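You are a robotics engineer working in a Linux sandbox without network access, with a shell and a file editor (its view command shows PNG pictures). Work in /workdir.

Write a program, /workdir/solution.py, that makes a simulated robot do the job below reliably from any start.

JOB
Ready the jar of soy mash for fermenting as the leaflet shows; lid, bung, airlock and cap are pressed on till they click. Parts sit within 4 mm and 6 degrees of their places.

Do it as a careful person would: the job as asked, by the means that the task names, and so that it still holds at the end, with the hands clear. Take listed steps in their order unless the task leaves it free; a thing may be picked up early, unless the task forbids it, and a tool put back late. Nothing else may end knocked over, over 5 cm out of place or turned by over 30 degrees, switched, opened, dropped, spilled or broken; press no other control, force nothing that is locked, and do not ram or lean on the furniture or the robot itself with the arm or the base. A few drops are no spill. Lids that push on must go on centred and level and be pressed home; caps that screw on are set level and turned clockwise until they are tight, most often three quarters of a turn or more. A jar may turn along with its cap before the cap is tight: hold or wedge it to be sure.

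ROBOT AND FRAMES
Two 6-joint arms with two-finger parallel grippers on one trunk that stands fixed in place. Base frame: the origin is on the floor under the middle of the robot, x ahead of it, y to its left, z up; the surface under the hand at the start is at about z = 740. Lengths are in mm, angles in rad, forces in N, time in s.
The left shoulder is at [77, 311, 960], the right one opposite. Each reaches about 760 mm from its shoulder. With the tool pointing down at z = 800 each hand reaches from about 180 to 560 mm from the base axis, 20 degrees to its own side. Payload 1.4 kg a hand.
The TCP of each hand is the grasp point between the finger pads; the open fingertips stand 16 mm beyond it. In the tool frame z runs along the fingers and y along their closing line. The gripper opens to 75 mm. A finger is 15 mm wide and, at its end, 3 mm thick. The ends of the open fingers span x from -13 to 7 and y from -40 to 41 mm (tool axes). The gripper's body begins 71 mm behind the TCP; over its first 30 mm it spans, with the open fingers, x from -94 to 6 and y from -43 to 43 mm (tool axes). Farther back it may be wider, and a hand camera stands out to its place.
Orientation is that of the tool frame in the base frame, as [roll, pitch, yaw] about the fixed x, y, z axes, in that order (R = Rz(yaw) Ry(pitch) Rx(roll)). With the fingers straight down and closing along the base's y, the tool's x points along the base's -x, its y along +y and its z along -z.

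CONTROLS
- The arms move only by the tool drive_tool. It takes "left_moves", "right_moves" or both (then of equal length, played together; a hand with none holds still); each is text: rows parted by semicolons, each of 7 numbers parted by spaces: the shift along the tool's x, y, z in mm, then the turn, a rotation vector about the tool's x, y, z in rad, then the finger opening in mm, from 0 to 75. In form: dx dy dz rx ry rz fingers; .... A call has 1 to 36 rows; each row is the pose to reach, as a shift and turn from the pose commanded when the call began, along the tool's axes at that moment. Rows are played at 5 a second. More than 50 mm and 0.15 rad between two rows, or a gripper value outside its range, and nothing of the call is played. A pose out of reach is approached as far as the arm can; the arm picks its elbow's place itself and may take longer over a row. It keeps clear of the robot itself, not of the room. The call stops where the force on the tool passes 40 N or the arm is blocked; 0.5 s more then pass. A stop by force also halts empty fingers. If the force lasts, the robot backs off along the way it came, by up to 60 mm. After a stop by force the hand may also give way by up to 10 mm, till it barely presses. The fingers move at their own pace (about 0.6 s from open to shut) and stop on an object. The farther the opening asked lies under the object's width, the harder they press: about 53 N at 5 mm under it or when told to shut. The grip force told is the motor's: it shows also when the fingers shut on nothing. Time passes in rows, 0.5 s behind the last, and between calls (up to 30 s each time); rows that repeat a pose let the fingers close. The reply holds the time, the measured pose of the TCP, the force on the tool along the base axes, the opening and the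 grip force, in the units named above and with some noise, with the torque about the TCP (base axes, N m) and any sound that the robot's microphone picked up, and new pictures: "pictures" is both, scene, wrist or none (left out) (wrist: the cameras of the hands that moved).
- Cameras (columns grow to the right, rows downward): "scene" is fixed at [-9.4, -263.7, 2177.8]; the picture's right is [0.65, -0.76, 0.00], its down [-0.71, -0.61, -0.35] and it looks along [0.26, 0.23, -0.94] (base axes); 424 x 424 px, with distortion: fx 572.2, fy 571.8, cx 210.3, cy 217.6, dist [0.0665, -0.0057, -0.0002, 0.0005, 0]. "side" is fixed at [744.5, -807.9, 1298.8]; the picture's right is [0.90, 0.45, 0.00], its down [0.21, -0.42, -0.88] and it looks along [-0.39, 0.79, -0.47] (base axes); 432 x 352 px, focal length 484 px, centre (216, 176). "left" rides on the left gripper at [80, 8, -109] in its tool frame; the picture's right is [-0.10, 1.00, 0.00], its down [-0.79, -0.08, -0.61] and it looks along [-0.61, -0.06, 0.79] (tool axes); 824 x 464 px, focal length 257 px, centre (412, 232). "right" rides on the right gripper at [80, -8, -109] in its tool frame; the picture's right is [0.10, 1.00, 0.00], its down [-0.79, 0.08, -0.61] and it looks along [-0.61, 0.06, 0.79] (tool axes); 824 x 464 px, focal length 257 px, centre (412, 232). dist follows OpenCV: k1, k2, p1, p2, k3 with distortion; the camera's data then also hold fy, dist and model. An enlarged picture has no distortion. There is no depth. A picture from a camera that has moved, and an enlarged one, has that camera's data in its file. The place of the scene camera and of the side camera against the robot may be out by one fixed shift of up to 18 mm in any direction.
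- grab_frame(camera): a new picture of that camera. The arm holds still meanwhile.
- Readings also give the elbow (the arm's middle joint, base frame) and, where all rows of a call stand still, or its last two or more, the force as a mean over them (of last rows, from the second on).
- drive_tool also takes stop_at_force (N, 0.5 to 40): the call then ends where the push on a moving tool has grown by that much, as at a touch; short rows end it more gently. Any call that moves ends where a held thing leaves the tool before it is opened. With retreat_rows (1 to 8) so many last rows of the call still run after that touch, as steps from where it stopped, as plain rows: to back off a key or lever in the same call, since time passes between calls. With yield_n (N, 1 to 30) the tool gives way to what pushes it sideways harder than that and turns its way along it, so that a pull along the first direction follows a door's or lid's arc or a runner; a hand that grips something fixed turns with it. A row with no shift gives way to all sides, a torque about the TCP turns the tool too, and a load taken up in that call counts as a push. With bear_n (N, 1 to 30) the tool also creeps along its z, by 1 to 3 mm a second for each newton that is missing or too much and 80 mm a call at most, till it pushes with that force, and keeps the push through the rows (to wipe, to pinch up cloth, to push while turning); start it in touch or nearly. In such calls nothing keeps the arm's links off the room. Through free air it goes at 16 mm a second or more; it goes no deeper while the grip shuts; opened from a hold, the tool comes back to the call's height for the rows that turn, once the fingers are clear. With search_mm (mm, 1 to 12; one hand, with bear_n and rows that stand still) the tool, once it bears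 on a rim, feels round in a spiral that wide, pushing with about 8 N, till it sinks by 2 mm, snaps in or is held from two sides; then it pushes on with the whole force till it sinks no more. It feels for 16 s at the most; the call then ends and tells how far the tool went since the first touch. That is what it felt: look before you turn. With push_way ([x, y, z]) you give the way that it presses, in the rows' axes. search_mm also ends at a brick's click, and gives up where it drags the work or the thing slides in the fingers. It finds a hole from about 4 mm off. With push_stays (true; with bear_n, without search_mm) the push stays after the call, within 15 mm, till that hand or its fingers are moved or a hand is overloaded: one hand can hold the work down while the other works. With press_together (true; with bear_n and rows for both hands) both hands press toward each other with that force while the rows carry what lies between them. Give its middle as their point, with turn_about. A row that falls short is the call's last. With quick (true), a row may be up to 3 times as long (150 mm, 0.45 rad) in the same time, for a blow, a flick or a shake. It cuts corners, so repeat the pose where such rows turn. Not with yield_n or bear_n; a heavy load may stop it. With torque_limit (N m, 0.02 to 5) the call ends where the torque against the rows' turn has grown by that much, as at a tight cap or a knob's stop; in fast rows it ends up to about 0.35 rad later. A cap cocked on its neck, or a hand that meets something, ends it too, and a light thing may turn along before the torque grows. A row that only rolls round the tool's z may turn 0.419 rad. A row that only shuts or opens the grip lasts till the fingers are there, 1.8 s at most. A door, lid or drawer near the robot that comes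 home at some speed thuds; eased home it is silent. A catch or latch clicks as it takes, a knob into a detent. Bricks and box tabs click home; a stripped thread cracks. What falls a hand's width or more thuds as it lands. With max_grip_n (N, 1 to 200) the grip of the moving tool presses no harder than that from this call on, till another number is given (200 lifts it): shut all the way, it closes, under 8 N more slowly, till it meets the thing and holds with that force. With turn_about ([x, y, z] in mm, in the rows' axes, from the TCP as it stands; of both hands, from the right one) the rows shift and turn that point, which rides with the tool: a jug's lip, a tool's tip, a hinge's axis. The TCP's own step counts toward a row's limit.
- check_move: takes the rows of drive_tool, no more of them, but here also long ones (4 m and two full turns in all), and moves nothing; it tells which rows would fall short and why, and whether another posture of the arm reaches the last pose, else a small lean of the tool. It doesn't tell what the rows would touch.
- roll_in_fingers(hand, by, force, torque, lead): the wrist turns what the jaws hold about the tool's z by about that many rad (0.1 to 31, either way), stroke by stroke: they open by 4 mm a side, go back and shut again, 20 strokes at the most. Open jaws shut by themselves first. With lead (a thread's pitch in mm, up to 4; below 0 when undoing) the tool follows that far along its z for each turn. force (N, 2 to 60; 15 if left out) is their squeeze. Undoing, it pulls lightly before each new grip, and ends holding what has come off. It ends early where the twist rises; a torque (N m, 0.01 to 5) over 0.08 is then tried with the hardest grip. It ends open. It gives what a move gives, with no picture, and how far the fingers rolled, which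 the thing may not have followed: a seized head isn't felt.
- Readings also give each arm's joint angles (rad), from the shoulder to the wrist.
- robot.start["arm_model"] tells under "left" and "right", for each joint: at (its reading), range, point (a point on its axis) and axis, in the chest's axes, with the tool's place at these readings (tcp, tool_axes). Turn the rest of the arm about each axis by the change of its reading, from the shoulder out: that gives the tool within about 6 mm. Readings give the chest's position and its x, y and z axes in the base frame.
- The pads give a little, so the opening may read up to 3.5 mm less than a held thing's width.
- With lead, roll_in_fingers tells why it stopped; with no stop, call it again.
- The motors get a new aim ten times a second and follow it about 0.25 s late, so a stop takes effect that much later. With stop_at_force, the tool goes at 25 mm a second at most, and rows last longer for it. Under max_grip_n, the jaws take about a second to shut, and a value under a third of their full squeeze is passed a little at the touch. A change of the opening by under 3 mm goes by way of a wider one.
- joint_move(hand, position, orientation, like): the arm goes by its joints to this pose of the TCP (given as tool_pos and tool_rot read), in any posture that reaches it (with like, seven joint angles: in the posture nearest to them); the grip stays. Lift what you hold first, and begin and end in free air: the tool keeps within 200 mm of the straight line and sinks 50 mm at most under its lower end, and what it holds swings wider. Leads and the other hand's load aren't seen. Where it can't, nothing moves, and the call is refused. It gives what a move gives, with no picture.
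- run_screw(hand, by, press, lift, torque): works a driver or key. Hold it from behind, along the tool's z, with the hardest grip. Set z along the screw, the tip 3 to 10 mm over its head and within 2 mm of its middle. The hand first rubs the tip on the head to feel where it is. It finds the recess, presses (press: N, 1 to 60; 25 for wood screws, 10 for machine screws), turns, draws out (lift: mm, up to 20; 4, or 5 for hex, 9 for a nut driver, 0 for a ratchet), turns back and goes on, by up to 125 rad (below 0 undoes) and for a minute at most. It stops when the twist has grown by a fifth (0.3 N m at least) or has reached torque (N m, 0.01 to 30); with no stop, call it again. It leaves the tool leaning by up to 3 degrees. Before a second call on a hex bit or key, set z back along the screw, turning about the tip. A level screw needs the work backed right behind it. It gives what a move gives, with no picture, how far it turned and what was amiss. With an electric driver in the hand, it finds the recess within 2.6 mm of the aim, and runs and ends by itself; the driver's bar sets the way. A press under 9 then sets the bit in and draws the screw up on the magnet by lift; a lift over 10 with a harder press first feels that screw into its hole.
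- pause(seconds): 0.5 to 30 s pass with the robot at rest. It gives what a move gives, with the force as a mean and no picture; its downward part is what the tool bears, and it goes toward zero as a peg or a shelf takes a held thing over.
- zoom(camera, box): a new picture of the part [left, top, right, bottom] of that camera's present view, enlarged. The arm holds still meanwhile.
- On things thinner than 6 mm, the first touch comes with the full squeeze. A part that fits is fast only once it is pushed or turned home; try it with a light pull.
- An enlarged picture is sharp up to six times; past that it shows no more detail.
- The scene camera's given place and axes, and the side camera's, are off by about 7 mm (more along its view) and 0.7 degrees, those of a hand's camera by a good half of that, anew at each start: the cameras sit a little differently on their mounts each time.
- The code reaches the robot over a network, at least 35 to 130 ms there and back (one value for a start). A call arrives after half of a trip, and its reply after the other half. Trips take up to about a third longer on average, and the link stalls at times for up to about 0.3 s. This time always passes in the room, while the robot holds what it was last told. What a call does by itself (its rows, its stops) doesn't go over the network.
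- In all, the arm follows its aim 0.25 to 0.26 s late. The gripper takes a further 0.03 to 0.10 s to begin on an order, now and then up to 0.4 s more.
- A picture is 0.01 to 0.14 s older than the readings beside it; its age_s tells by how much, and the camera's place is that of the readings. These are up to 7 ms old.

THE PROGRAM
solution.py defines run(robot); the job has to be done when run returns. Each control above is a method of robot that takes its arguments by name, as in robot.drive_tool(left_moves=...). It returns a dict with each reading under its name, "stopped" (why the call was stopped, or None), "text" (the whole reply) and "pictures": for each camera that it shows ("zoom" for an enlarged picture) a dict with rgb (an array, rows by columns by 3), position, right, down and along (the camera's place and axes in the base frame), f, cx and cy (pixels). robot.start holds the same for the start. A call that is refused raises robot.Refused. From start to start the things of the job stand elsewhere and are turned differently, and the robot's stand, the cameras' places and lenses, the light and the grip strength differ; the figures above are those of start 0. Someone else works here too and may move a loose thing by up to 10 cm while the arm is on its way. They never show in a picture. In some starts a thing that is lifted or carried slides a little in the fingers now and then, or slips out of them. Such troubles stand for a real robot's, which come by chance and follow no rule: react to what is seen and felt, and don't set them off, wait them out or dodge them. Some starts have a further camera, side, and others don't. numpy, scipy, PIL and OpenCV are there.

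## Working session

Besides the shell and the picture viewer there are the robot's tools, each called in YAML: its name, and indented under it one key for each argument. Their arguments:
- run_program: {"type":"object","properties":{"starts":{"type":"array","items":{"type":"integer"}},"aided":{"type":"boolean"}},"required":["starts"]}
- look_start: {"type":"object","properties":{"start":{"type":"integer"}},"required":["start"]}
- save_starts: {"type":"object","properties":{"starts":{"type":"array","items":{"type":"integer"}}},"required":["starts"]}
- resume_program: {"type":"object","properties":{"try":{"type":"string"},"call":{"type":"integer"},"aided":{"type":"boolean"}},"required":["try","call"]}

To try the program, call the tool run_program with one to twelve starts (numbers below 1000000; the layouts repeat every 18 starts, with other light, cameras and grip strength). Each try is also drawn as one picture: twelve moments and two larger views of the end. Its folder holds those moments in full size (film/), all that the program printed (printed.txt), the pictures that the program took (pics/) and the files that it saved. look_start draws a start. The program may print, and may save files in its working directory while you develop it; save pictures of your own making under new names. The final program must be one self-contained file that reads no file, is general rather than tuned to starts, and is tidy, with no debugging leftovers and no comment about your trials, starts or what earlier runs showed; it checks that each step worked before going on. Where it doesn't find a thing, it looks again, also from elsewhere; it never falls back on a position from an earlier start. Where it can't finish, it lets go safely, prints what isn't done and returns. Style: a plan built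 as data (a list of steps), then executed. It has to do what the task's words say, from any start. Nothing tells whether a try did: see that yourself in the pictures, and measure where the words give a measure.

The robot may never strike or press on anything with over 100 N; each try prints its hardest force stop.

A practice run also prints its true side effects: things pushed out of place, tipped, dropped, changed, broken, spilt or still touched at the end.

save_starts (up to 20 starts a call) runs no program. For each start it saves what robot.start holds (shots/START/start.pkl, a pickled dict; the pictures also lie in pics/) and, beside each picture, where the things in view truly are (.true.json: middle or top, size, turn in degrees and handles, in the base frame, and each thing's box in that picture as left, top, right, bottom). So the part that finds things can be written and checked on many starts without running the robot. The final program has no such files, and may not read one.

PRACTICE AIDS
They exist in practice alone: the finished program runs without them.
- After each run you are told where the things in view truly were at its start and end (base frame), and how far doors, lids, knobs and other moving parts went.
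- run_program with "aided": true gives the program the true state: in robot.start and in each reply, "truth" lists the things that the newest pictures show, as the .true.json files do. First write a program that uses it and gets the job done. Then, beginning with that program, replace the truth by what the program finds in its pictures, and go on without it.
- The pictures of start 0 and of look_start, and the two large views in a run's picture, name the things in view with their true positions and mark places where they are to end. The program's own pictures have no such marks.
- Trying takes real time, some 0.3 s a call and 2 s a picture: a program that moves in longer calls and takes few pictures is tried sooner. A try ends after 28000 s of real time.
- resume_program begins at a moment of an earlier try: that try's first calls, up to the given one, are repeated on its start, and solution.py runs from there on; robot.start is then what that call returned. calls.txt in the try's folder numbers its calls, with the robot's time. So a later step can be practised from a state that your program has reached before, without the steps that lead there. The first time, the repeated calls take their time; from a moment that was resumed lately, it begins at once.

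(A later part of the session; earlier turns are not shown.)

View /tmp/a.png

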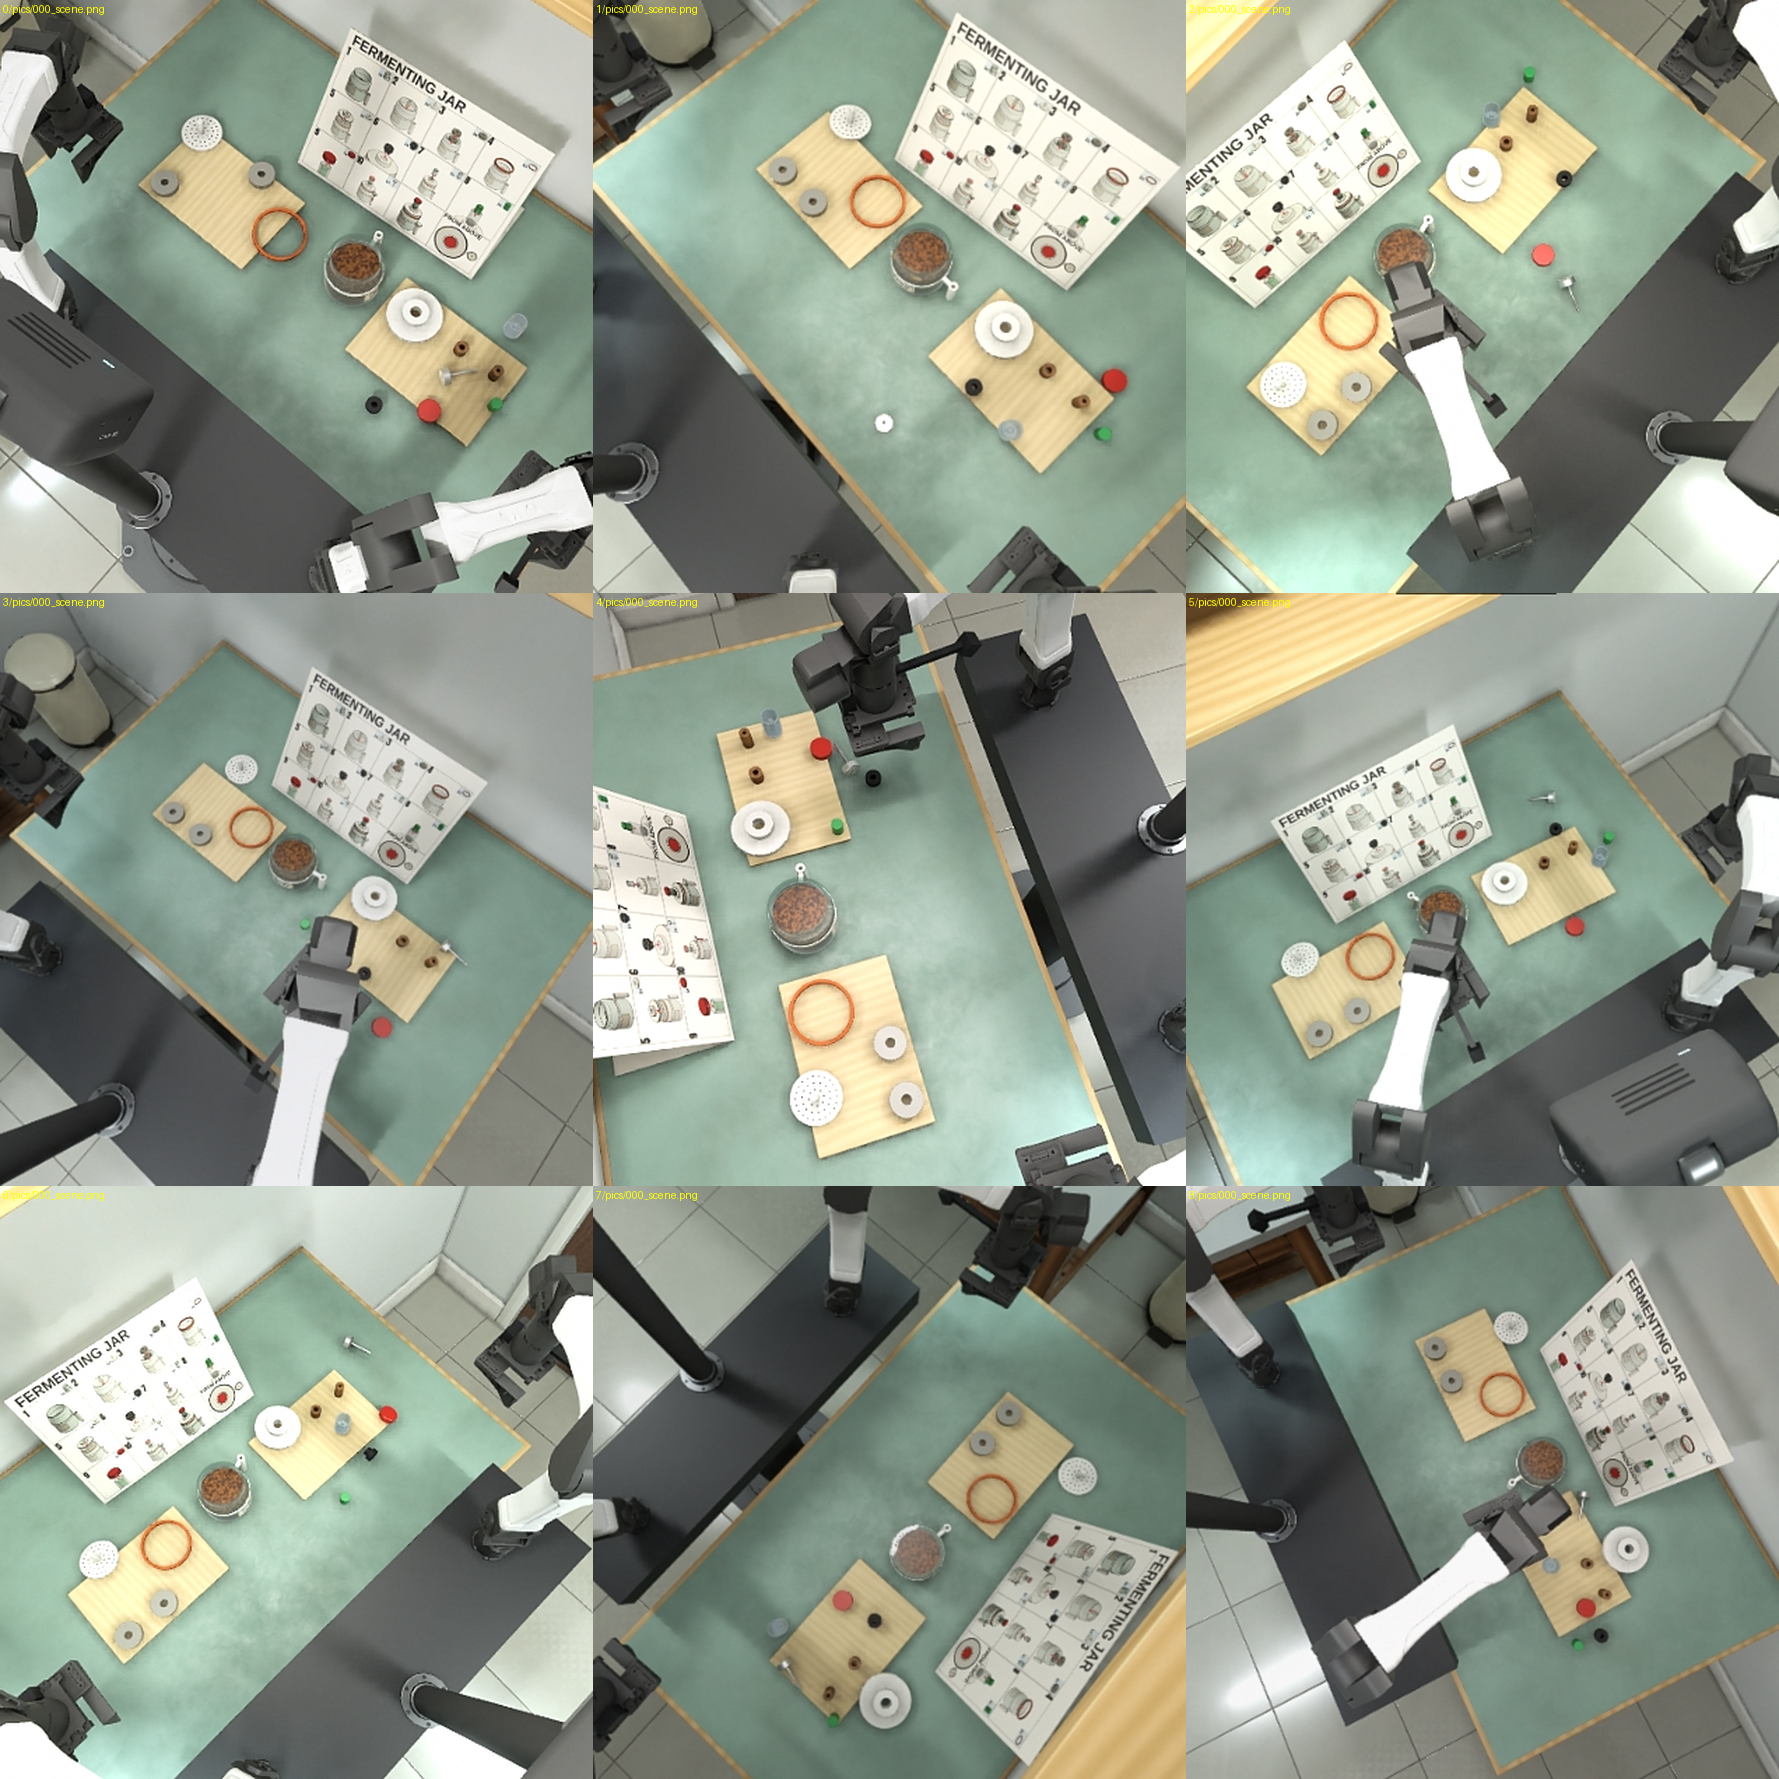

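View /tmp/b.png

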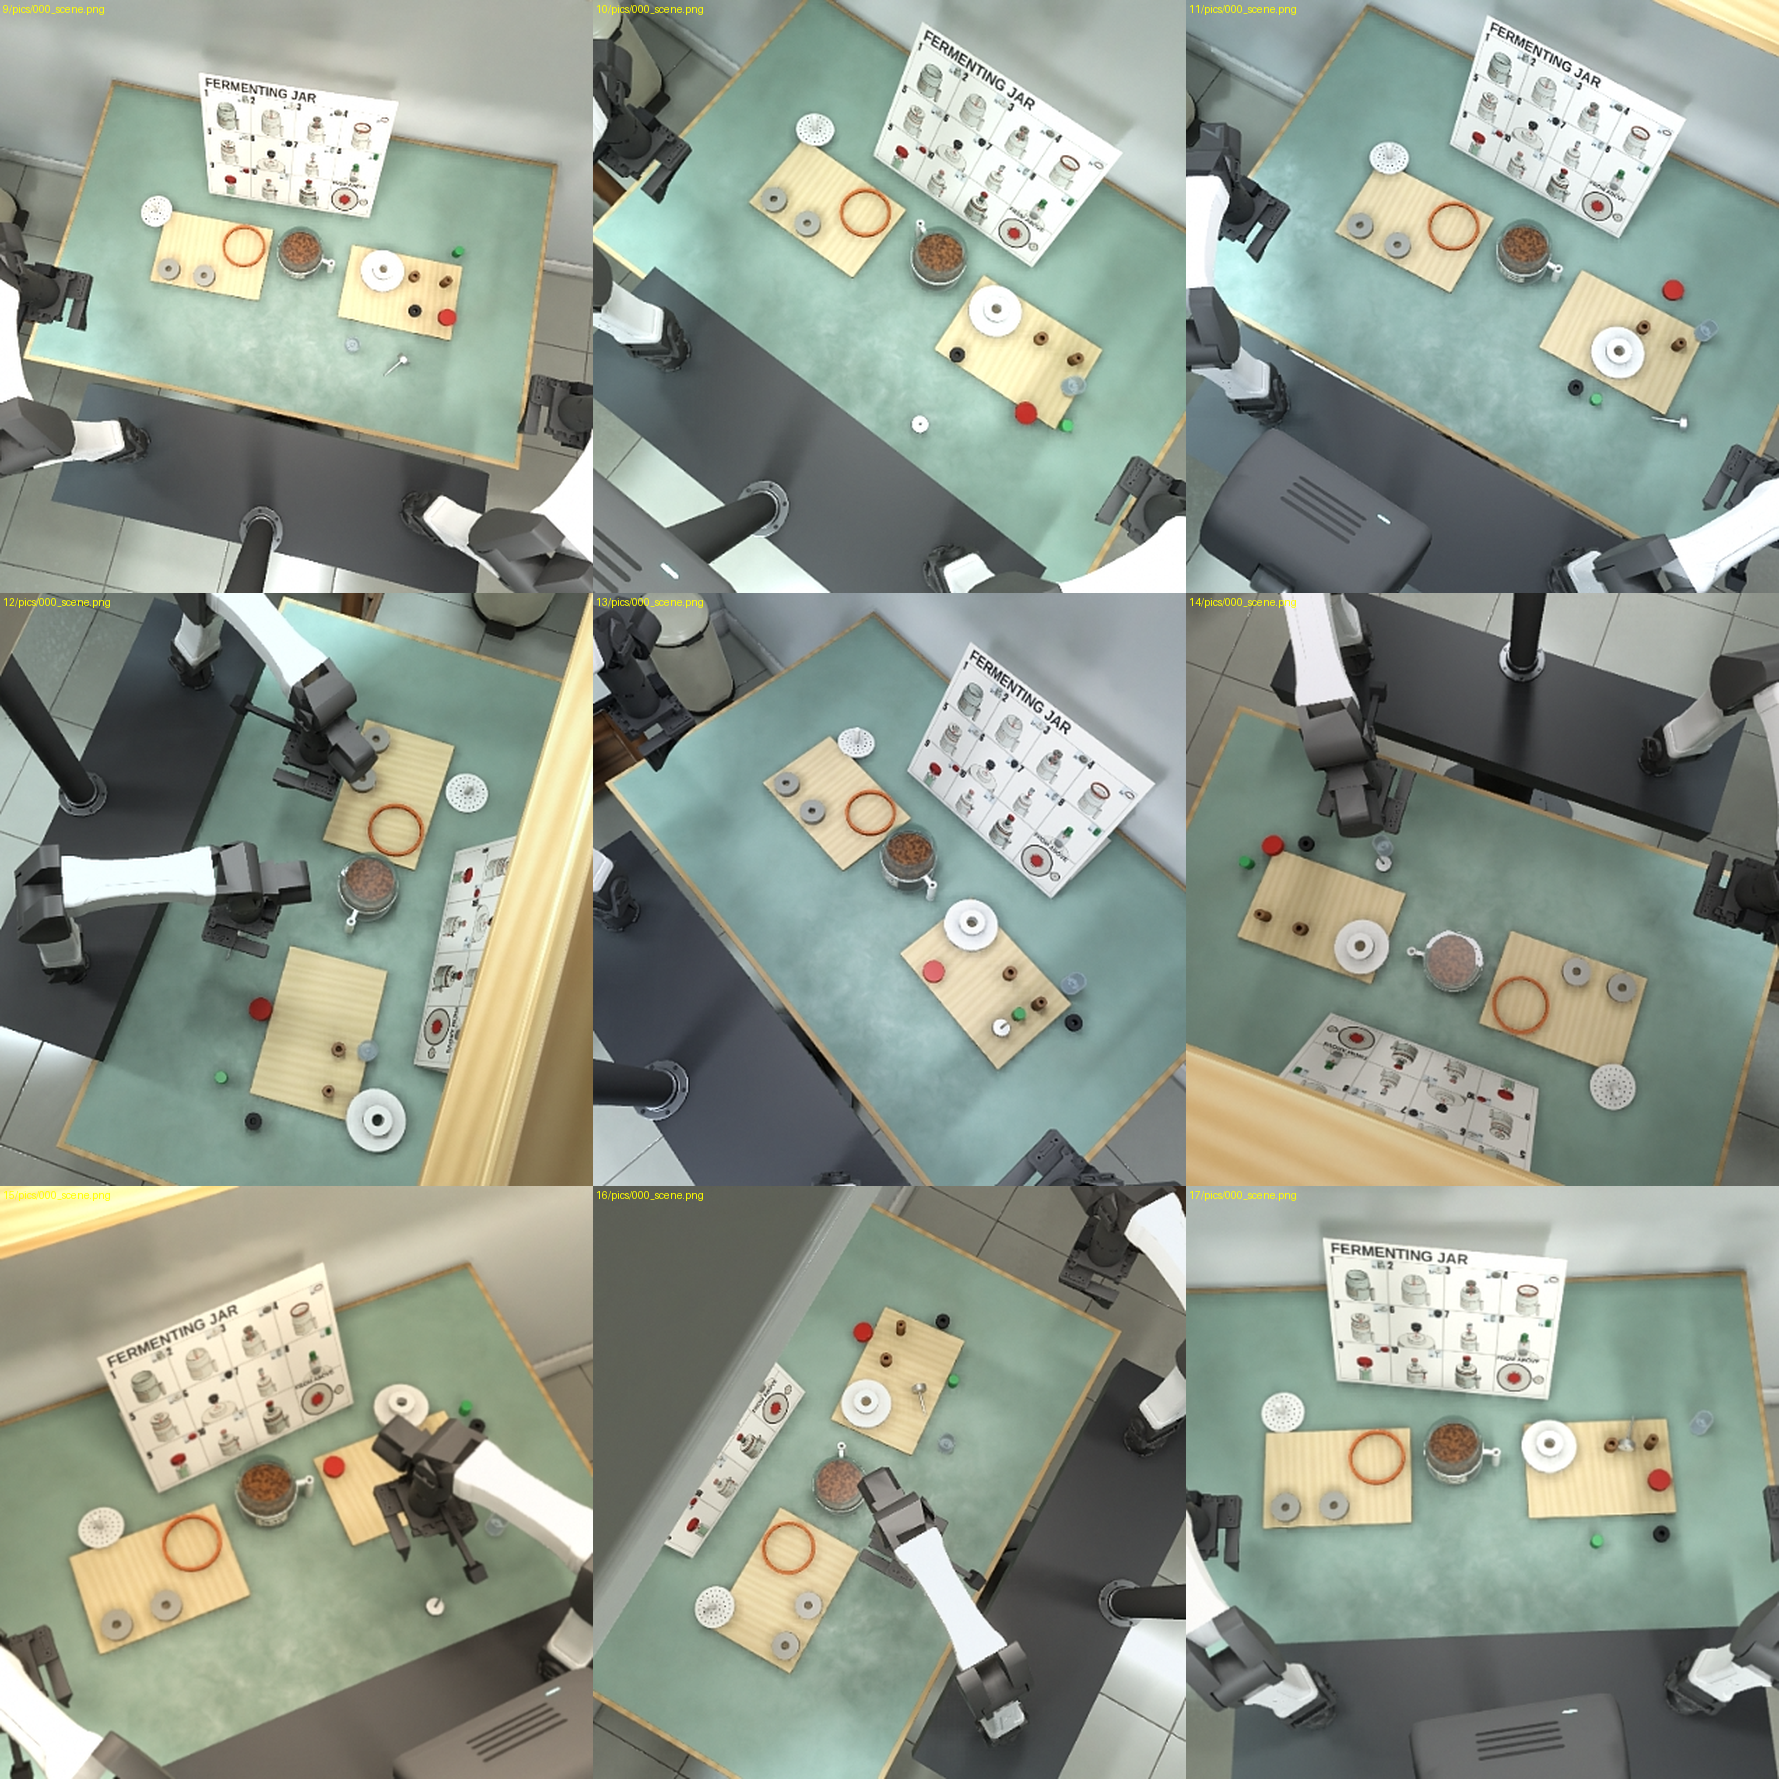

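```bash
cd /workdir; cat > kin.py <<'E'
import numpy as np
from scipy.spatial.transform import Rotation as Rot
def rv(v): return Rot.from_rotvec(np.asarray(v,float)).as_matrix()
def logr(R): return Rot.from_matrix(R).as_rotvec()
def rpy(a): return Rot.from_euler('xyz',a).as_matrix()
J=[0,1,3,4,5,6]
class Kin:
    def __init__(s,start,hand):
        m=start['arm_model'][hand]
        s.q0=np.array(m['at'])[J]; s.lim=np.array(m['range'])[J]
        s.pt=np.array(m['point'])[J]+[0,0,960.]; a=np.array(m['axis'])[J]; s.ax=a/np.linalg.norm(a,axis=1)[:,None]
        s.p0=np.array(m['tcp'])+[0,0,960.]; s.R0=Rot.from_matrix(np.array(m['tool_axes']).T).as_matrix()
    def fk(s,q,jac=False):
        R=np.eye(3);t=np.zeros(3);A=[];P=[]
        Rs=Rot.from_rotvec(s.ax*(q-s.q0)[:,None]).as_matrix()
        for i in range(6):
            A.append(R@s.ax[i]);P.append(R@s.pt[i]+t)
            t=t+R@(s.pt[i]-Rs[i]@s.pt[i]);R=R@Rs[i]
        p=R@s.p0+t
        if not jac: return p,R@s.R0
        A=np.array(A);P=np.array(P)
        return p,R@s.R0,np.vstack([np.cross(A,p-P).T,A.T])
    def ik(s,p,R,q=None,n=60):
        q=s.q0.copy() if q is None else q.copy()
        W=np.array([1,1,1,200,200,200.])
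        for i in range(n):
            pp,RR,Jm=s.fk(q,True)
            e=np.r_[p-pp,logr(R@RR.T)]*W
            if np.linalg.norm(e)<0.01: break
            Jw=Jm*W[:,None]
            dq=np.linalg.solve(Jw.T@Jw+np.eye(6)*30,Jw.T@e)
            dq*=min(1,0.3/np.abs(dq).max())
            q=np.clip(q+dq,s.lim[:,0],s.lim[:,1])
        return q,np.linalg.norm(e)
def ori(az,pitch):
    return rv([0,0,az])@rv([0,-pitch,0])@np.diag([-1.,1,-1])
E
cat > dev.py <<'E'
import numpy as np,pickle
from kin import *
class Arm:
    def __init__(s,robot,hand,log):
        s.r=robot;s.h=hand;s.k=Kin(robot.start,hand);s.log=log
        s.read(robot.start);s.cp,s.cR=s.p.copy(),s.R.copy();s.g=75
    def read(s,r):
        s.last=r;s.p=np.array(r[s.h+'_tool_pos']);s.R=rpy(r[s.h+'_tool_rot']);s.q=np.array(r[s.h+'_joint angles'])[J]
        s.F=np.array(r[s.h+'_wrist_force']);s.w=r[s.h+'_gripper_width']
    def rows(s,poses,g=None,**kw):
        if g is not None: s.g=g
        t=';'.join(' '.join('%.4f'%v for v in np.r_[s.cR.T@(p-s.cp),logr(s.cR.T@R),s.g]) for p,R in poses)
        r=s.r.drive_tool(**{s.h+'_moves':t},**kw)
        s.cp,s.cR=poses[-1][0].copy(),poses[-1][1].copy();s.read(r)
        s.log.append(dict(h=s.h,cp=s.cp,cR=s.cR,r={k:v for k,v in r.items() if k!='pictures'}))
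        return r
    def go(s,p,R=None,step=30,astep=0.1,hold=1,**kw):
        p=np.array(p,float);R=s.cR if R is None else R
        w=logr(R@s.cR.T);n=int(max(1,np.ceil(np.linalg.norm(p-s.cp)/step),np.ceil(np.linalg.norm(w)/astep)))
        P=[(s.cp+(p-s.cp)*i/n,rv(w*i/n)@s.cR) for i in range(1,n+1)]+[(p,R)]*hold
        while P:
            r=s.rows(P[:36],**kw);P=P[36:]
        return r
    def show(s,tag=''):
        qc,_=s.k.ik(s.cp,s.cR,s.q)
        print(tag,'t',s.last['time_s'],'dp',np.round(s.p-s.cp,1),'dr',np.round(np.degrees(logr(s.R@s.cR.T)),2),'dq',np.round((s.q-qc)*1000,1),'F',s.F,s.last['stopped'] or '')
    def shot(s,box=None):
        r=s.r.zoom(camera=s.h,box=[int(b) for b in box]) if box is not None else s.r.grab_frame(camera=s.h)
        pic=list(r['pictures'].values())[0]
        s.log.append(dict(h=s.h,shot={k:v for k,v in pic.items() if k!='rgb'},p=s.p,R=s.R,q=s.q,w=s.w,r={k:v for k,v in r.items() if k!='pictures'}))
        return pic
E
python3 - <<'E'
import pickle,numpy as np
from kin import *
st=pickle.load(open('shots/0/start.pkl','rb'))
k=Kin(st,'right')
np.set_printoptions(precision=2,suppress=True)
for tgt in [(560,47,940),(560,47,850),(510,0,940),(660,-331,760),(231,-136,780)]:
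  tgt=np.array(tgt,float);az0=np.arctan2(tgt[1]+300,tgt[0]-60)
  print(tgt)
  for daz in [-120,-90,-60,-30,0,30,60,90,120]:
    s=''
    for pit in range(-60,91,10):
        q,e=k.ik(tgt,ori(az0+np.radians(daz),np.radians(pit)),np.array([az0,0.8,1.3,0.5,1.57,np.radians(daz)*0.8]))
        s+=' %3d'%(np.degrees(min((q-k.lim[:,0]).min(),(k.lim[:,1]-q).min()))) if e<0.5 else '   .'
    print('%4d'%daz,s)
  print('    ',''.join(' %3d'%p for p in range(-60,91,10)))
print(k.fk(k.q0+[0,0,0.1,0,0,0])[0]-k.p0)
E
cat > solution.py <<'E'
import sys,os
sys.path.insert(0,'/workdir')
from dev import *
def run(robot):
    np.set_printoptions(suppress=True,linewidth=200)
    print(os.getcwd(),os.listdir('.'))
    log=[];a=Arm(robot,'right',log)
    print(robot.check_move(right_moves='0 0 0 0 0 0 75')['text'])
    print(robot.check_move(right_moves='-600 0 0 0 0 0 75'))
    r=a.go([400,-250,950],ori(0.2,0.2));print(r['text']);a.show()
    print(robot.check_move(right_moves='0 0 0 0 0 0 75')['text'])
    r=robot.pause(seconds=1);a.read(r);a.show('pause')
    r=robot.pause(seconds=3);a.read(r);a.show('pause')
    for ax in range(3):
        for d in [1,1,1,1,2,2,-1,-1,-1,-1,-2,-2,-2,-2,-2,-2,6]:
            p0=a.p.copy();a.go(a.cp+np.eye(3)[ax]*d);a.show('ax%d %2d %s'%(ax,d,np.round(a.p-p0,1)))
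    pickle.dump(log,open('log.pkl','wb'))
E
```

```text
[560.  47. 940.]
-120    .   .   .   .   .   .   .   .   .   .   .   .   .   .   .   .
 -90    .   .   .   .   .   .   .   .   .   .   .   .   .   .   .   .
 -60    .   .   .   .   .   .   .   .   .   .   .   .   .  24  16  12
 -30    .   .   .   .   .   .   .   .   .   .   .  51  56  52  49  33
   0    .   .   .   .   .   .   .   .   .   .  34  63  80  67  48  29
  30    .   .   .   .   .   .   .   .   .   .   .  51  56  52  49  33
  60    .   .   .   .   .   .   .   .   .   .   .   .   .  24  16  12
  90    .   .   .   .   .   .   .   .   .   .   .   .   .   .   .   .
 120    .   .   .   .   .   .   .   .   .   .   .   .   .   .   .   .
      -60 -50 -40 -30 -20 -10   0  10  20  30  40  50  60  70  80  90
[560.  47. 850.]
-120    .   .   .   .   .   .   .   .   .   .   .   .   .   .   .   .
 -90    .   .   .   .   .   .   .   .   .   .   .   .   .   .   .   .
 -60    .   .   .   .   .   .   .   .   .   .   .   .  33  24  16  12
 -30    .   .   .   .   .   .   .   .   .   .  44  61  56  52  41  21
   0    .   .   .   .   .   .   .   .   .   .  55  69  71  52  33  15
  30    .   .   .   .   .   .   .   .   .   .  44  61  56  52  41  21
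  60    .   .   .   .   .   .   .   .   .   .   .   .  33  24  16  12
  90    .   .   .   .   .   .   .   .   .   .   .   .   .   .   .   .
 120    .   .   .   .   .   .   .   .   .   .   .   .   .   .   .   .
      -60 -50 -40 -30 -20 -10   0  10  20  30  40  50  60  70  80  90
[510.   0. 940.]
-120    .   .   .   .   .   .   .   .   .   .   .   .   .   .   .   .
 -90    .   .   .   .   .   .   .   .   .   .   .   .   .   .   .   .
 -60    .   .   .   .   .   .   .   .   .   .  15  30  32  23  14  10
 -30    .   .   .   .   .   .   .   .   .  28  48  61  55  51  47  24
   0    .   .   .   .   .   .   .   .   .  36  57  76  70  59  40  20
  30    .   .   .   .   .   .   .   .   .  28  48  61  55  51  47  24
  60    .   .   .   .   .   .   .   .   .   .  15  30  32  23  14  10
  90    .   .   .   .   .   .   .   .   .   .   .   .   .   .   .   .
 120    .   .   .   .   .   .   .   .   .   .   .   .   .   .   .   .
      -60 -50 -40 -30 -20 -10   0  10  20  30  40  50  60  70  80  90
[ 660. -331.  760.]
-120    .   .   .   .   .   .   .   .   .   .   .   .   .   .   .   .
 -90    .   .   .   .   .   .   .   .   .   .   .   .   .   .   .   .
 -60    .   .   .   .   .   .   .   .   .   .   .  31  32  24  16  12
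 -30    .   .   .   .   .   .   .   .   .  28  52  56  56  49  29  11
   0    .   .   .   .   .   .   .   .   .  40  55  60  57  38  20   4
  30    .   .   .   .   .   .   .   .   .  28  52  56  56  49  29  11
  60    .   .   .   .   .   .   .   .   .   .   .  31  32  24  16  12
  90    .   .   .   .   .   .   .   .   .   .   .   .   .   .   .   .
 120    .   .   .   .   .   .   .   .   .   .   .   .   .   .   .   .
      -60 -50 -40 -30 -20 -10   0  10  20  30  40  50  60  70  80  90
[ 231. -136.  780.]
-120   30  28   .   .   .   .   .   .   .   .   .   .   .   .   .   .
 -90   32  42  48  43  38  35  33  31  23  15   6   .   .   .   .   .
 -60   10  20  30  38  47  45  38  33  28  25  22  22  23  10   .   .
 -30    .   7  18  28  39  49  42  33  24  16   8   2   .   .   .   .
   0    .   3  14  25  36  47  43  33  23  13   3   .   .   .   .   .
  30    .   7  18  28  39  49  42  33  24  16   8   2   .   .   .   .
  60   10  20  30  38  47  45  38  33  28  25  22  22  23   9   .   .
  90   32  42  48  43  38  35  33  31  24  15   6   .   .   .   .   .
 120   30  28   .   .   .   .   .   .   .   .   .   .   .   .   .   .
      -60 -50 -40 -30 -20 -10   0  10  20  30  40  50  60  70  80  90
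[-20.08  13.74 -20.33]
```

run_program:
  starts: [0]
  aided: true

```text
start 0: the program ran to its end; ended at 57 s after 57 calls; force stops 0; side effects: none; picture: runs/003_start0/film.png
truly, at the start (base frame, mm): mash jar middle [522.0, 8.0, 800.0], turned 4.0 degrees; pressing plate middle [556.0, 442.0, 773.0], turned -173.0 degrees; stoneware weight middle [421.0, 416.0, 758.0], turned -91.0 degrees; stoneware weight middle [560.0, 283.0, 758.0], turned 146.0 degrees; sealing ring middle [487.0, 173.0, 753.0], turned 4.0 degrees; airlock float middle [476.0, -343.0, 764.0], turned 13.0 degrees; dial thermometer middle [482.0, -261.0, 766.0], turned -126.0 degrees; jar lid middle [521.0, -130.0, 765.0], turned -90.0 degrees; bored bung middle [338.0, -178.0, 751.0], turned 48.0 degrees; airlock middle [614.0, -285.0, 773.0], turned -167.0 degrees; airlock cap middle [393.0, -260.0, 757.0], turned 87.0 degrees; weight board middle [480.0, 321.0, 745.0], turned -91.0 degrees; airlock board middle [483.0, -210.0, 765.0], turned -90.0 degrees
truly, at the end (base frame, mm): mash jar middle [522.0, 8.0, 800.0], turned 4.0 degrees; pressing plate middle [556.0, 442.0, 773.0], turned -173.0 degrees; stoneware weight middle [421.0, 416.0, 758.0], turned -91.0 degrees; stoneware weight middle [560.0, 283.0, 758.0], turned 146.0 degrees; sealing ring middle [487.0, 173.0, 753.0], turned 4.0 degrees; airlock float middle [476.0, -343.0, 764.0], turned 13.0 degrees; dial thermometer middle [482.0, -261.0, 766.0], turned -126.0 degrees; jar lid middle [521.0, -130.0, 765.0], turned -90.0 degrees; bored bung middle [338.0, -178.0, 751.0], turned 48.0 degrees; airlock middle [614.0, -285.0, 773.0], turned -167.0 degrees; airlock cap middle [393.0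, -260.0, 757.0], turned 87.0 degrees; airlock board middle [483.0, -210.0, 765.0], turned -90.0 degrees; weight board middle [480.0, 321.0, 745.0], turned -91.0 degrees
 [ 0.24 -0.19 -0.21] dq [ 1.7 -2.5 -0.4 -1.4 -2.2  6.2] F [-0.9  0.6 -0.1] 
ax1 -2 [ 0.1 -2.1  0.1] t 39.9 dp [0.4 1.2 0.6] dr [ 0.24 -0.19 -0.21] dq [ 1.3 -1.5 -1.6 -1.2 -1.1  6.8] F [ 0.3  0.7 -0.6] 
ax1  6 [-0.2  3.   0.1] t 40.9 dp [ 0.2 -1.8  0.7] dr [ 0.24 -0.18 -0.04] dq [-6.6 -4.5  2.1 -1.7 -4.5 -4.8] F [ 0.  -0.1  0. ] 
ax2  1 [0.  0.1 0. ] t 41.8 dp [ 0.2 -1.7 -0.3] dr [ 0.24 -0.18  0.08] dq [-6.6 -4.2  5.8 -5.6 -4.5 -6.8] F [-1.2 -0.6 -0.3] 
ax2  1 [-0.3  0.1  0. ] t 42.8 dp [-0.1 -1.6 -1.3] dr [ 0.23 -0.13  0.08] dq [-4.6 -1.9  9.3 -8.5 -4.5 -4.8] F [-2.1 -1.  -0.6] 
ax2  1 [-0.4  0.1  0.5] t 43.8 dp [-0.5 -1.5 -1.8] dr [ 0.21 -0.02  0.07] dq [-4.6 -1.6 11.  -8.4 -4.5 -6.8] F [-2.3 -0.2 -1.2] 
ax2  1 [0.5 0.2 1.9] t 44.8 dp [ 0.  -1.3 -0.9] dr [ 0.22 -0.07  0.08] dq [-4.6 -1.3  5.5 -7.3 -4.5 -4.8] F [-0.7  0.3 -0.7] 
ax2  2 [-0.9  0.2  0.7] t 45.7 dp [-0.9 -1.1 -2.2] dr [0.19 0.1  0.07] dq [-4.6 -0.8 10.9 -6.1 -4.5 -4.8] F [-2.  -0.4 -0.4] 
ax2  2 [0.3 0.1 2.5] t 46.7 dp [-0.6 -1.  -1.7] dr [0.19 0.1  0.07] dq [-4.6 -2.4  8.3 -5.  -4.5 -4.8] F [ 0.  -1.3 -0.9] 
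ax2 -1 [0.  0.3 0.1] t 47.7 dp [-0.6 -0.7 -0.6] dr [0.19 0.1  0.07] dq [-2.6 -0.6  4.5 -1.  -4.4 -4.8] F [ 0.1 -0.5  0. ] 
ax2 -1 [ 0.1 -0.1 -0.1] t 48.6 dp [-0.5 -0.8  0.3] dr [0.19 0.1  0.07] dq [-2.6 -0.8  0.9  2.9 -4.4 -4.8] F [ 0.2 -1.  -0.9] 
ax2 -1 [ 0.   0.  -0.1] t 49.6 dp [-0.5 -0.8  1.2] dr [0.19 0.1  0.07] dq [-2.6 -1.1 -2.8  4.8 -4.4 -4.8] F [ 0.7 -0.2 -0.3] 
ax2 -1 [ 0.3 -0.1 -0.1] t 50.6 dp [-0.2 -0.9  2.1] dr [ 0.22 -0.07  0.08] dq [-4.6 -1.3 -4.4  6.7 -4.4 -4.8] F [ 1.8 -1.1  0.9] 
ax2 -2 [-0.1  0.1 -2.1] t 51.5 dp [-0.3 -0.8  2. ] dr [ 0.21 -0.02  0.07] dq [-2.6 -1.9 -3.7  5.5 -4.4 -4.8] F [1.  0.1 0.3] 
ax2 -2 [ 0.2  0.1 -1. ] t 52.5 dp [-0.1 -0.7  3. ] dr [ 0.22 -0.07  0.08] dq [-4.6 -2.5 -6.8  8.3 -4.5 -4.8] F [ 0.5 -0.5  0.1] 
ax2 -2 [ 0.   0.  -1.9] t 53.5 dp [-0.1 -0.7  3.1] dr [ 0.22 -0.07  0.08] dq [-2.6 -3.2 -6.9  9.  -4.5 -2.8] F [ 1.3 -1.   0.6] 
ax2 -2 [ 0.6 -0.1 -1.5] t 54.4 dp [ 0.5 -0.8  3.6] dr [ 0.27 -0.3   0.08] dq [-2.6 -3.9 -8.9  7.8 -4.5 -4.8] F [ 1.  -0.4  1.1] 
ax2 -2 [ 0.   0.3 -1.3] t 55.4 dp [ 0.5 -0.5  4.3] dr [ 0.27 -0.3   0.08] dq [ -2.6  -4.7 -10.9   8.6  -4.5  -2.8] F [0.6 0.  1.4] 
ax2 -2 [ 0.9  0.1 -1.6] t 56.4 dp [ 1.4 -0.4  4.7] dr [ 0.31 -0.52  0.08] dq [ -2.6  -5.6 -10.8   6.3  -4.5  -4.8] F [ 0.1 -0.5  0.7] 
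ax2  6 [-2.9 -0.5  0.2] t 57.4 dp [-1.5 -0.9 -1.1] dr [0.16 0.21 0.07] dq [-2.6 -3.2  9.  -2.9 -4.4 -4.8] F [-3.1 -0.3 -1.1]
```

```bash
cd /workdir; d=$(ls -d runs/* | tail -1); ls $d; cat $d/printed.txt | cut -c1-600
```

```text
calls.txt
film
film.png
log.pkl
pics
printed.txt
solution.py
/workdir/runs/003_start0 ['.link', 'solution.py', 'printed.txt', 'pics']
every row is in reach
{'stopped': None, 'text': 'right hand would fall short: row 1 (row 1: joint 4 at its end (1 is at the shoulder); short by 461.0 mm and 0.0 rad; no clear posture reaches the last pose from here)', 'right hand would fall short': 'row 1 (row 1: joint 4 at its end (1 is at the shoulder); short by 461.0 mm and 0.0 rad; no clear posture reaches the last pose from here)', 'truth': [{'name': 'mash jar', 'centre': [522.0, 8.0, 800.0], 'size': [141.0, 108.0, 120.0], 'yaw': 4.0, 'tilt': 0, 'foot_top_z': [740.0, 860.0]}, {'name': 'pressing plate', 'centre': [556.0, 442.0, 773.0], 'size': [83.0, 83.0, 47.0
time_s: 2.7
left_tool_pos: [268.6, 459.0, 990.4]
left_tool_rot: [3.129, 0.0, -3.138]
left_wrist_force: [0.3, 0.8, -0.1]
left_ft_torque: [0.04, -0.04, 0.03]
left_gripper_width: 74.8
left_finger_force: 0.0
left_joint angles: [-0.557, 0.094, 0.0, 1.684, 1.356, 1.581, -0.553]
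left_elbow: [98.2, 327.0, 1224.0]
right_tool_pos: [395.6, -249.7, 950.1]
right_tool_rot: [3.135, 0.194, -2.941]
right_wrist_force: [-1.9, -1.6, -0.4]
right_ft_torque: [0.04, 0.05, 0.0]
right_gripper_width: 75.0
right_finger_force: 0.0
right_joint angles: [0.148, 0.248, 0.0, 1.648, 1.051, 1.553, -0.052]
right_elbow: [145.6, -287.0, 1218.3]
right joints allow a turn about the tool's z of: [2.094, -2.094]
chest position: [-0.1, -0.2, 960.0]
chest axes: [[1.0, 0.0, 0.0], [0.0, 1.0, 0.0], [0.0, 0.0, 1.0]]
 t 2.7 dp [-4.4  0.3  0.1] dr [0.29 0.41 0.11] dq [  0.6 -11.2  13.1   3.   -7.4  -0.5] F [-1.9 -1.6 -0.4] 
every row is in reach
pause t 4.3 dp [-4.3  0.4  0.2] dr [0.29 0.41 0.11] dq [  0.6 -11.2  13.1   3.   -7.4  -0.5] F [-2.2  0.1 -1. ] 
pause t 7.9 dp [-4.1  0.6  0.3] dr [0.32 0.3  0.11] dq [  0.6 -11.2  13.1   3.   -7.4  -0.5] F [-2.8 -0.1 -0.4] 
ax0  1 [ 1.5  0.1 -0.6] t 8.9 dp [-3.6  0.7 -0.3] dr [0.32 0.3  0.11] dq [ -0.  -10.   14.   -0.   -7.3  -0.1] F [-2.9 -0.7 -1.6] 
ax0  1 [ 0.6 -0.3  0.3] t 9.8 dp [-4.   0.4  0. ] dr [0.33 0.24 0.11] dq [  0.4 -11.8  15.8  -1.1  -7.2   0.3] F [-2.2  0.  -1.5] 
ax0  1 [1.3 0.  0.6] t 10.8 dp [-3.7  0.4  0.6] dr [0.43 0.03 0.01] dq [  0.8 -13.6  14.7  -2.1  -7.2   0.7] F [-2.1 -0.2 -0.6] 
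ax0  1 [ 1.5  0.2 -0.4] t 11.8 dp [-3.2  0.6  0.2] dr [0.43 0.03 0.01] dq [  1.2 -12.4  14.6  -3.2  -7.1   1.1] F [-3.7 -0.3 -0.9] 
ax0  2 [3.3 0.7 0.1] t 12.8 dp [-1.9  1.3  0.3] dr [ 0.46 -0.14  0.01] dq [  0.  -10.   12.4  -5.4  -6.9   1.9] F [-2.5 -0.3 -0.7] 
ax0  2 [ 1.9 -0.4  0.4] t 13.7 dp [-2.   0.9  0.7] dr [ 0.42 -0.21 -0.  ] dq [  0.8 -11.7  13.3  -5.7  -6.8   2.7] F [-2.8  0.2 -0.7] 
ax0 -1 [0.  0.1 0. ] t 14.7 dp [-1.   1.   0.7] dr [ 0.42 -0.21 -0.  ] dq [ 0.4 -7.8  8.3 -4.5 -6.8  2.3] F [-1.7 -0.2 -0.7] 
ax0 -1 [ 0.  -0.3  0.1] t 15.7 dp [0.  0.7 0.8] dr [ 0.42 -0.21 -0.  ] dq [ 0.  -4.   1.4 -3.4 -6.9  1.9] F [-0.1  0.4 -0.1] 
ax0 -1 [0.  0.  0.1] t 16.6 dp [1.  0.7 0.9] dr [ 0.42 -0.21 -0.  ] dq [-0.4 -0.2 -3.5 -2.3 -7.   1.5] F [ 1.5 -0.3  0.8] 
ax0 -1 [-0.4 -0.2 -0.5] t 17.6 dp [1.6 0.5 0.4] dr [ 0.41 -0.15 -0.12] dq [-2.8  3.6 -4.4 -1.2 -7.1 -0.9] F [ 2.5 -0.1  1. ] 
ax0 -2 [-2.4 -0.3 -2.1] t 18.6 dp [ 1.2  0.2 -1.7] dr [ 0.32  0.3  -0.06] dq [-3.6 11.2 -5.2  0.9 -7.2 -1.7] F [2.2 0.5 0.5] 
ax0 -2 [-1.8  0.  -0.7] t 19.6 dp [ 1.4  0.2 -2.4] dr [0.33 0.53 0.  ] dq [-2.4 14.8 -7.9  3.  -7.4 -0.5] F [ 2.5 -0.2 -0.1] 
ax0 -2 [-2.7  0.6  0.3] t 20.5 dp [ 0.7  0.8 -2.1] dr [0.33 0.53 0.12] dq [-1.3 12.4 -7.4  3.  -7.6 -1.3] F [5.4 0.1 1.8] 
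ax0 -2 [-2.3 -0.5  0.1] t 21.5 dp [ 0.4  0.3 -2. ] dr [0.33 0.53 0.12] dq [-2.1 11.  -6.   5.  -7.7 -2.2] F [5.3 0.6 0.4] 
ax0 -2 [-2.1 -0.3 -0.2] t 22.5 dp [ 0.3  0.  -2.2] dr [0.3  0.65 0.12] dq [-3.  11.5 -5.4  4.9 -7.9 -3. ] F [2.7 0.3 0.6] 
ax0 -2 [-2.  -0.2 -0.1] t 23.4 dp [ 0.3 -0.2 -2.3] dr [0.3  0.65 0.12] dq [-3.8 12.  -5.8  4.7 -8.1 -3.9] F [ 3.2  0.7 -0.2] 
ax0  6 [3.  0.3 2.2] t 24.4 dp [-2.7  0.1 -0.1] dr [0.35 0.13 0.11] dq [-1.3 -8.6 11.6 -2.  -7.6 -1.3] F [-3.  -0.8 -1.7] 
ax1  1 [0.  0.3 0.1] t 25.4 dp [-2.7 -0.6  0. ] dr [0.35 0.13 0.11] dq [-3.1 -9.2 12.3 -2.1 -8.1 -4.1] F [-2.1 -0.4 -0.7] 
ax1  1 [0.5 0.9 0.5] t 26.3 dp [-2.2 -0.7  0.5] dr [0.37 0.02 0.11] dq [-3.9 -9.7 12.  -2.2 -8.7 -5.8] F [-2.9 -1.1 -0.4] 
ax1  1 [0.1 1.1 0. ] t 27.3 dp [-2.1 -0.6  0.5] dr [ 0.44 -0.03  0.12] dq [-4.7 -9.3 10.7 -2.3 -9.2 -4.6] F [-3.  -1.5 -1.4] 
ax1  1 [-0.1  0.5  0. ] t 28.2 dp [-2.2 -1.1  0.5] dr [ 0.44 -0.03  0.12] dq [-5.5 -9.9 11.5 -2.5 -9.8 -7.3] F [-1.4 -0.4 -0.4] 
ax1  2 [-0.3  2.4 -0.3] t 29.2 dp [-2.5 -0.7  0.2] dr [ 0.5  -0.02  0.13] dq [ -4.1 -11.2  13.   -2.7  -8.9  -5.8] F [-2.3 -1.3 -0.4] 
ax1  2 [0.5 1.5 0.2] t 30.2 dp [-2.  -1.2  0.4] dr [ 0.5  -0.02  0.13] dq [ -6.7 -12.4  12.6  -3.  -10.   -8.3] F [-2.  -1.3 -1.3] 
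ax1 -1 [0. 0. 0.] t 31.2 dp [-2.  -0.2  0.4] dr [ 0.5  -0.02  0.13] dq [ -3.9 -11.8   9.8  -2.9  -9.5  -5.6] F [-2.7 -1.2 -1.1] 
ax1 -1 [ 0.4 -0.3 -0.2] t 32.1 dp [-1.6  0.5  0.2] dr [ 0.5  -0.02  0.13] dq [-1.1 -7.1  9.  -2.7 -8.9 -2.8] F [-1.3 -0.3 -0.6] 
ax1 -1 [-0.2 -0.5  0.3] t 33.1 dp [-1.8  1.   0.5] dr [ 0.5  -0.02  0.07] dq [-0.3 -8.5  8.2 -2.6 -8.3 -0.1] F [-1.4  0.4 -0.6] 
ax1 -1 [ 0.5 -0.6 -0.2] t 34.1 dp [-1.3  1.4  0.3] dr [ 0.5  -0.02 -0.04] dq [ 1.5 -5.9  7.5 -2.5 -7.8  2.7] F [-1.7  0.2 -0.7] 
ax1 -2 [-0.1 -1.6  0.3] t 35.0 dp [-1.4  1.8  0.6] dr [ 0.39 -0.04 -0.06] dq [ 3.1 -4.7  5.  -2.2 -6.7  5.2] F [-1.9  0.7 -1.7] 
ax1 -2 [ 0.6 -2.  -0.1] t 36.0 dp [-0.8  1.8  0.5] dr [ 0.39 -0.04 -0.18] dq [ 1.7 -3.6  3.6 -2.  -5.6  5.7] F [-2.1  1.3 -1.1] 
ax1 -2 [ 0.4 -2.4  0. ] t 37.0 dp [-0.4  1.4  0.5] dr [ 0.28 -0.06 -0.2 ] dq [ 0.4 -4.5  2.2 -1.7 -4.4  5.2] F [-1.1 -0.1  0.1] 
ax1 -2 [ 0.3 -2.6  0.1] t 37.9 dp [-0.1  0.8  0.6] dr [ 0.3  -0.17 -0.2 ] dq [ 1.  -3.5  0.9 -1.5 -3.3  3.7] F [-1.8 -0.4  0.2] 
ax1 -2 [ 0.4 -1.5 -0.1] t 38.9 dp [0.3 1.3 0.5] dr [ 0.24 -0.19 -0.21] dq [ 1.7 -2.5 -0.4 -1.4 -2.2  6.2] F [-0.9  0.6 -0.1] 
ax1 -2 [ 0.1 -2.1  0.1] t 39.9 dp [0.4 1.2 0.6] dr [ 0.24 -0.19 -0.21] dq [ 1.3 -1.5 -1.6 -1.2 -1.1  6.8] F [ 0.3  0.7 -0.6] 
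ax1  6 [-0.2  3.   0.1] t 40.9 dp [ 0.2 -1.8  0.7] dr [ 0.24 -0.18 -0.04] dq [-6.6 -4.5  2.1 -1.7 -4.5 -4.8] F [ 0.  -0.1  0. ] 
ax2  1 [0.  0.1 0. ] t 41.8 dp [ 0.2 -1.7 -0.3] dr [ 0.24 -0.18  0.08] dq [-6.6 -4.2  5.8 -5.6 -4.5 -6.8] F [-1.2 -0.6 -0.3] 
ax2  1 [-0.3  0.1  0. ] t 42.8 dp [-0.1 -1.6 -1.3] dr [ 0.23 -0.13  0.08] dq [-4.6 -1.9  9.3 -8.5 -4.5 -4.8] F [-2.1 -1.  -0.6] 
ax2  1 [-0.4  0.1  0.5] t 43.8 dp [-0.5 -1.5 -1.8] dr [ 0.21 -0.02  0.07] dq [-4.6 -1.6 11.  -8.4 -4.5 -6.8] F [-2.3 -0.2 -1.2] 
ax2  1 [0.5 0.2 1.9] t 44.8 dp [ 0.  -1.3 -0.9] dr [ 0.22 -0.07  0.08] dq [-4.6 -1.3  5.5 -7.3 -4.5 -4.8] F [-0.7  0.3 -0.7] 
ax2  2 [-0.9  0.2  0.7] t 45.7 dp [-0.9 -1.1 -2.2] dr [0.19 0.1  0.07] dq [-4.6 -0.8 10.9 -6.1 -4.5 -4.8] F [-2.  -0.4 -0.4] 
ax2  2 [0.3 0.1 2.5] t 46.7 dp [-0.6 -1.  -1.7] dr [0.19 0.1  0.07] dq [-4.6 -2.4  8.3 -5.  -4.5 -4.8] F [ 0.  -1.3 -0.9] 
ax2 -1 [0.  0.3 0.1] t 47.7 dp [-0.6 -0.7 -0.6] dr [0.19 0.1  0.07] dq [-2.6 -0.6  4.5 -1.  -4.4 -4.8] F [ 0.1 -0.5  0. ] 
ax2 -1 [ 0.1 -0.1 -0.1] t 48.6 dp [-0.5 -0.8  0.3] dr [0.19 0.1  0.07] dq [-2.6 -0.8  0.9  2.9 -4.4 -4.8] F [ 0.2 -1.  -0.9] 
ax2 -1 [ 0.   0.  -0.1] t 49.6 dp [-0.5 -0.8  1.2] dr [0.19 0.1  0.07] dq [-2.6 -1.1 -2.8  4.8 -4.4 -4.8] F [ 0.7 -0.2 -0.3] 
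ax2 -1 [ 0.3 -0.1 -0.1] t 50.6 dp [-0.2 -0.9  2.1] dr [ 0.22 -0.07  0.08] dq [-4.6 -1.3 -4.4  6.7 -4.4 -4.8] F [ 1.8 -1.1  0.9] 
ax2 -2 [-0.1  0.1 -2.1] t 51.5 dp [-0.3 -0.8  2. ] dr [ 0.21 -0.02  0.07] dq [-2.6 -1.9 -3.7  5.5 -4.4 -4.8] F [1.  0.1 0.3] 
ax2 -2 [ 0.2  0.1 -1. ] t 52.5 dp [-0.1 -0.7  3. ] dr [ 0.22 -0.07  0.08] dq [-4.6 -2.5 -6.8  8.3 -4.5 -4.8] F [ 0.5 -0.5  0.1] 
ax2 -2 [ 0.   0.  -1.9] t 53.5 dp [-0.1 -0.7  3.1] dr [ 0.22 -0.07  0.08] dq [-2.6 -3.2 -6.9  9.  -4.5 -2.8] F [ 1.3 -1.   0.6] 
ax2 -2 [ 0.6 -0.1 -1.5] t 54.4 dp [ 0.5 -0.8  3.6] dr [ 0.27 -0.3   0.08] dq [-2.6 -3.9 -8.9  7.8 -4.5 -4.8] F [ 1.  -0.4  1.1] 
ax2 -2 [ 0.   0.3 -1.3] t 55.4 dp [ 0.5 -0.5  4.3] dr [ 0.27 -0.3   0.08] dq [ -2.6  -4.7 -10.9   8.6  -4.5  -2.8] F [0.6 0.  1.4] 
ax2 -2 [ 0.9  0.1 -1.6] t 56.4 dp [ 1.4 -0.4  4.7] dr [ 0.31 -0.52  0.08] dq [ -2.6  -5.6 -10.8   6.3  -4.5  -4.8] F [ 0.1 -0.5  0.7] 
ax2  6 [-2.9 -0.5  0.2] t 57.4 dp [-1.5 -0.9 -1.1] dr [0.16 0.21 0.07] dq [-2.6 -3.2  9.  -2.9 -4.4 -4.8] F [-3.1 -0.3 -1.1] 
```

```bash
cd /workdir; cat >> dev.py <<'E'
def proj(pic,P):
    d=np.asarray(P,float)-pic['position']
    z=d@pic['along']
    return np.stack([pic['cx']+pic['f']*(d@pic['right'])/z,pic['cy']+pic['f']*(d@pic['down'])/z],-1),z
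def things(robot):
    return {t['name']+('2' if i and robot.start['truth'][i-1]['name']==t['name'] else ''):t for i,t in enumerate(robot.start['truth'])}
E
cat > solution.py <<'E'
import sys,os,time
sys.path.insert(0,'/workdir')
from dev import *
def run(robot):
    np.set_printoptions(suppress=True,linewidth=200)
    log=[];A={h:Arm(robot,h,log) for h in('left','right')};T=things(robot)
    t0=time.time()
    for h,names in (('right',['bored bung','airlock cap','airlock float','dial thermometer','airlock','jar lid','mash jar']),('left',['stoneware weight','pressing plate','sealing ring','mash jar'])):
        a=A[h];home=a.cp.copy(),a.cR.copy()
        for n in names:
            c=np.array(T[n]['centre']);az=np.arctan2(c[1]-(300 if h=='left' else -300),c[0]-60)
            for pit,up,back in ((0.45,75,60),(0.7,65,20)):
                if n=='mash jar': up+=45;back+=50
                p=c+[-back*np.cos(az),-back*np.sin(az),up]
                a.go(p+[0,0,30],ori(az,pit),pictures='none');a.go(p,pictures='none')
                pic=a.shot()
                uv,z=proj(pic,c);r=max(T[n]['size'])*0.6*257/z+22
                a.shot([max(0,uv[0]-r*1.4),max(0,uv[1]-r),min(824,uv[0]+r*1.4),min(464,uv[1]+r)])
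                log[-1]['name']=n
        a.go(a.cp+[0,0,60]);a.go(*home)
    print('real',time.time()-t0)
    pickle.dump(log,open('log.pkl','wb'))
E
sed -i "s/        r=s.r.drive_tool(/        kw.setdefault('pictures','none')\n        r=s.r.drive_tool(/" dev.py
```

```text
(no output)
```

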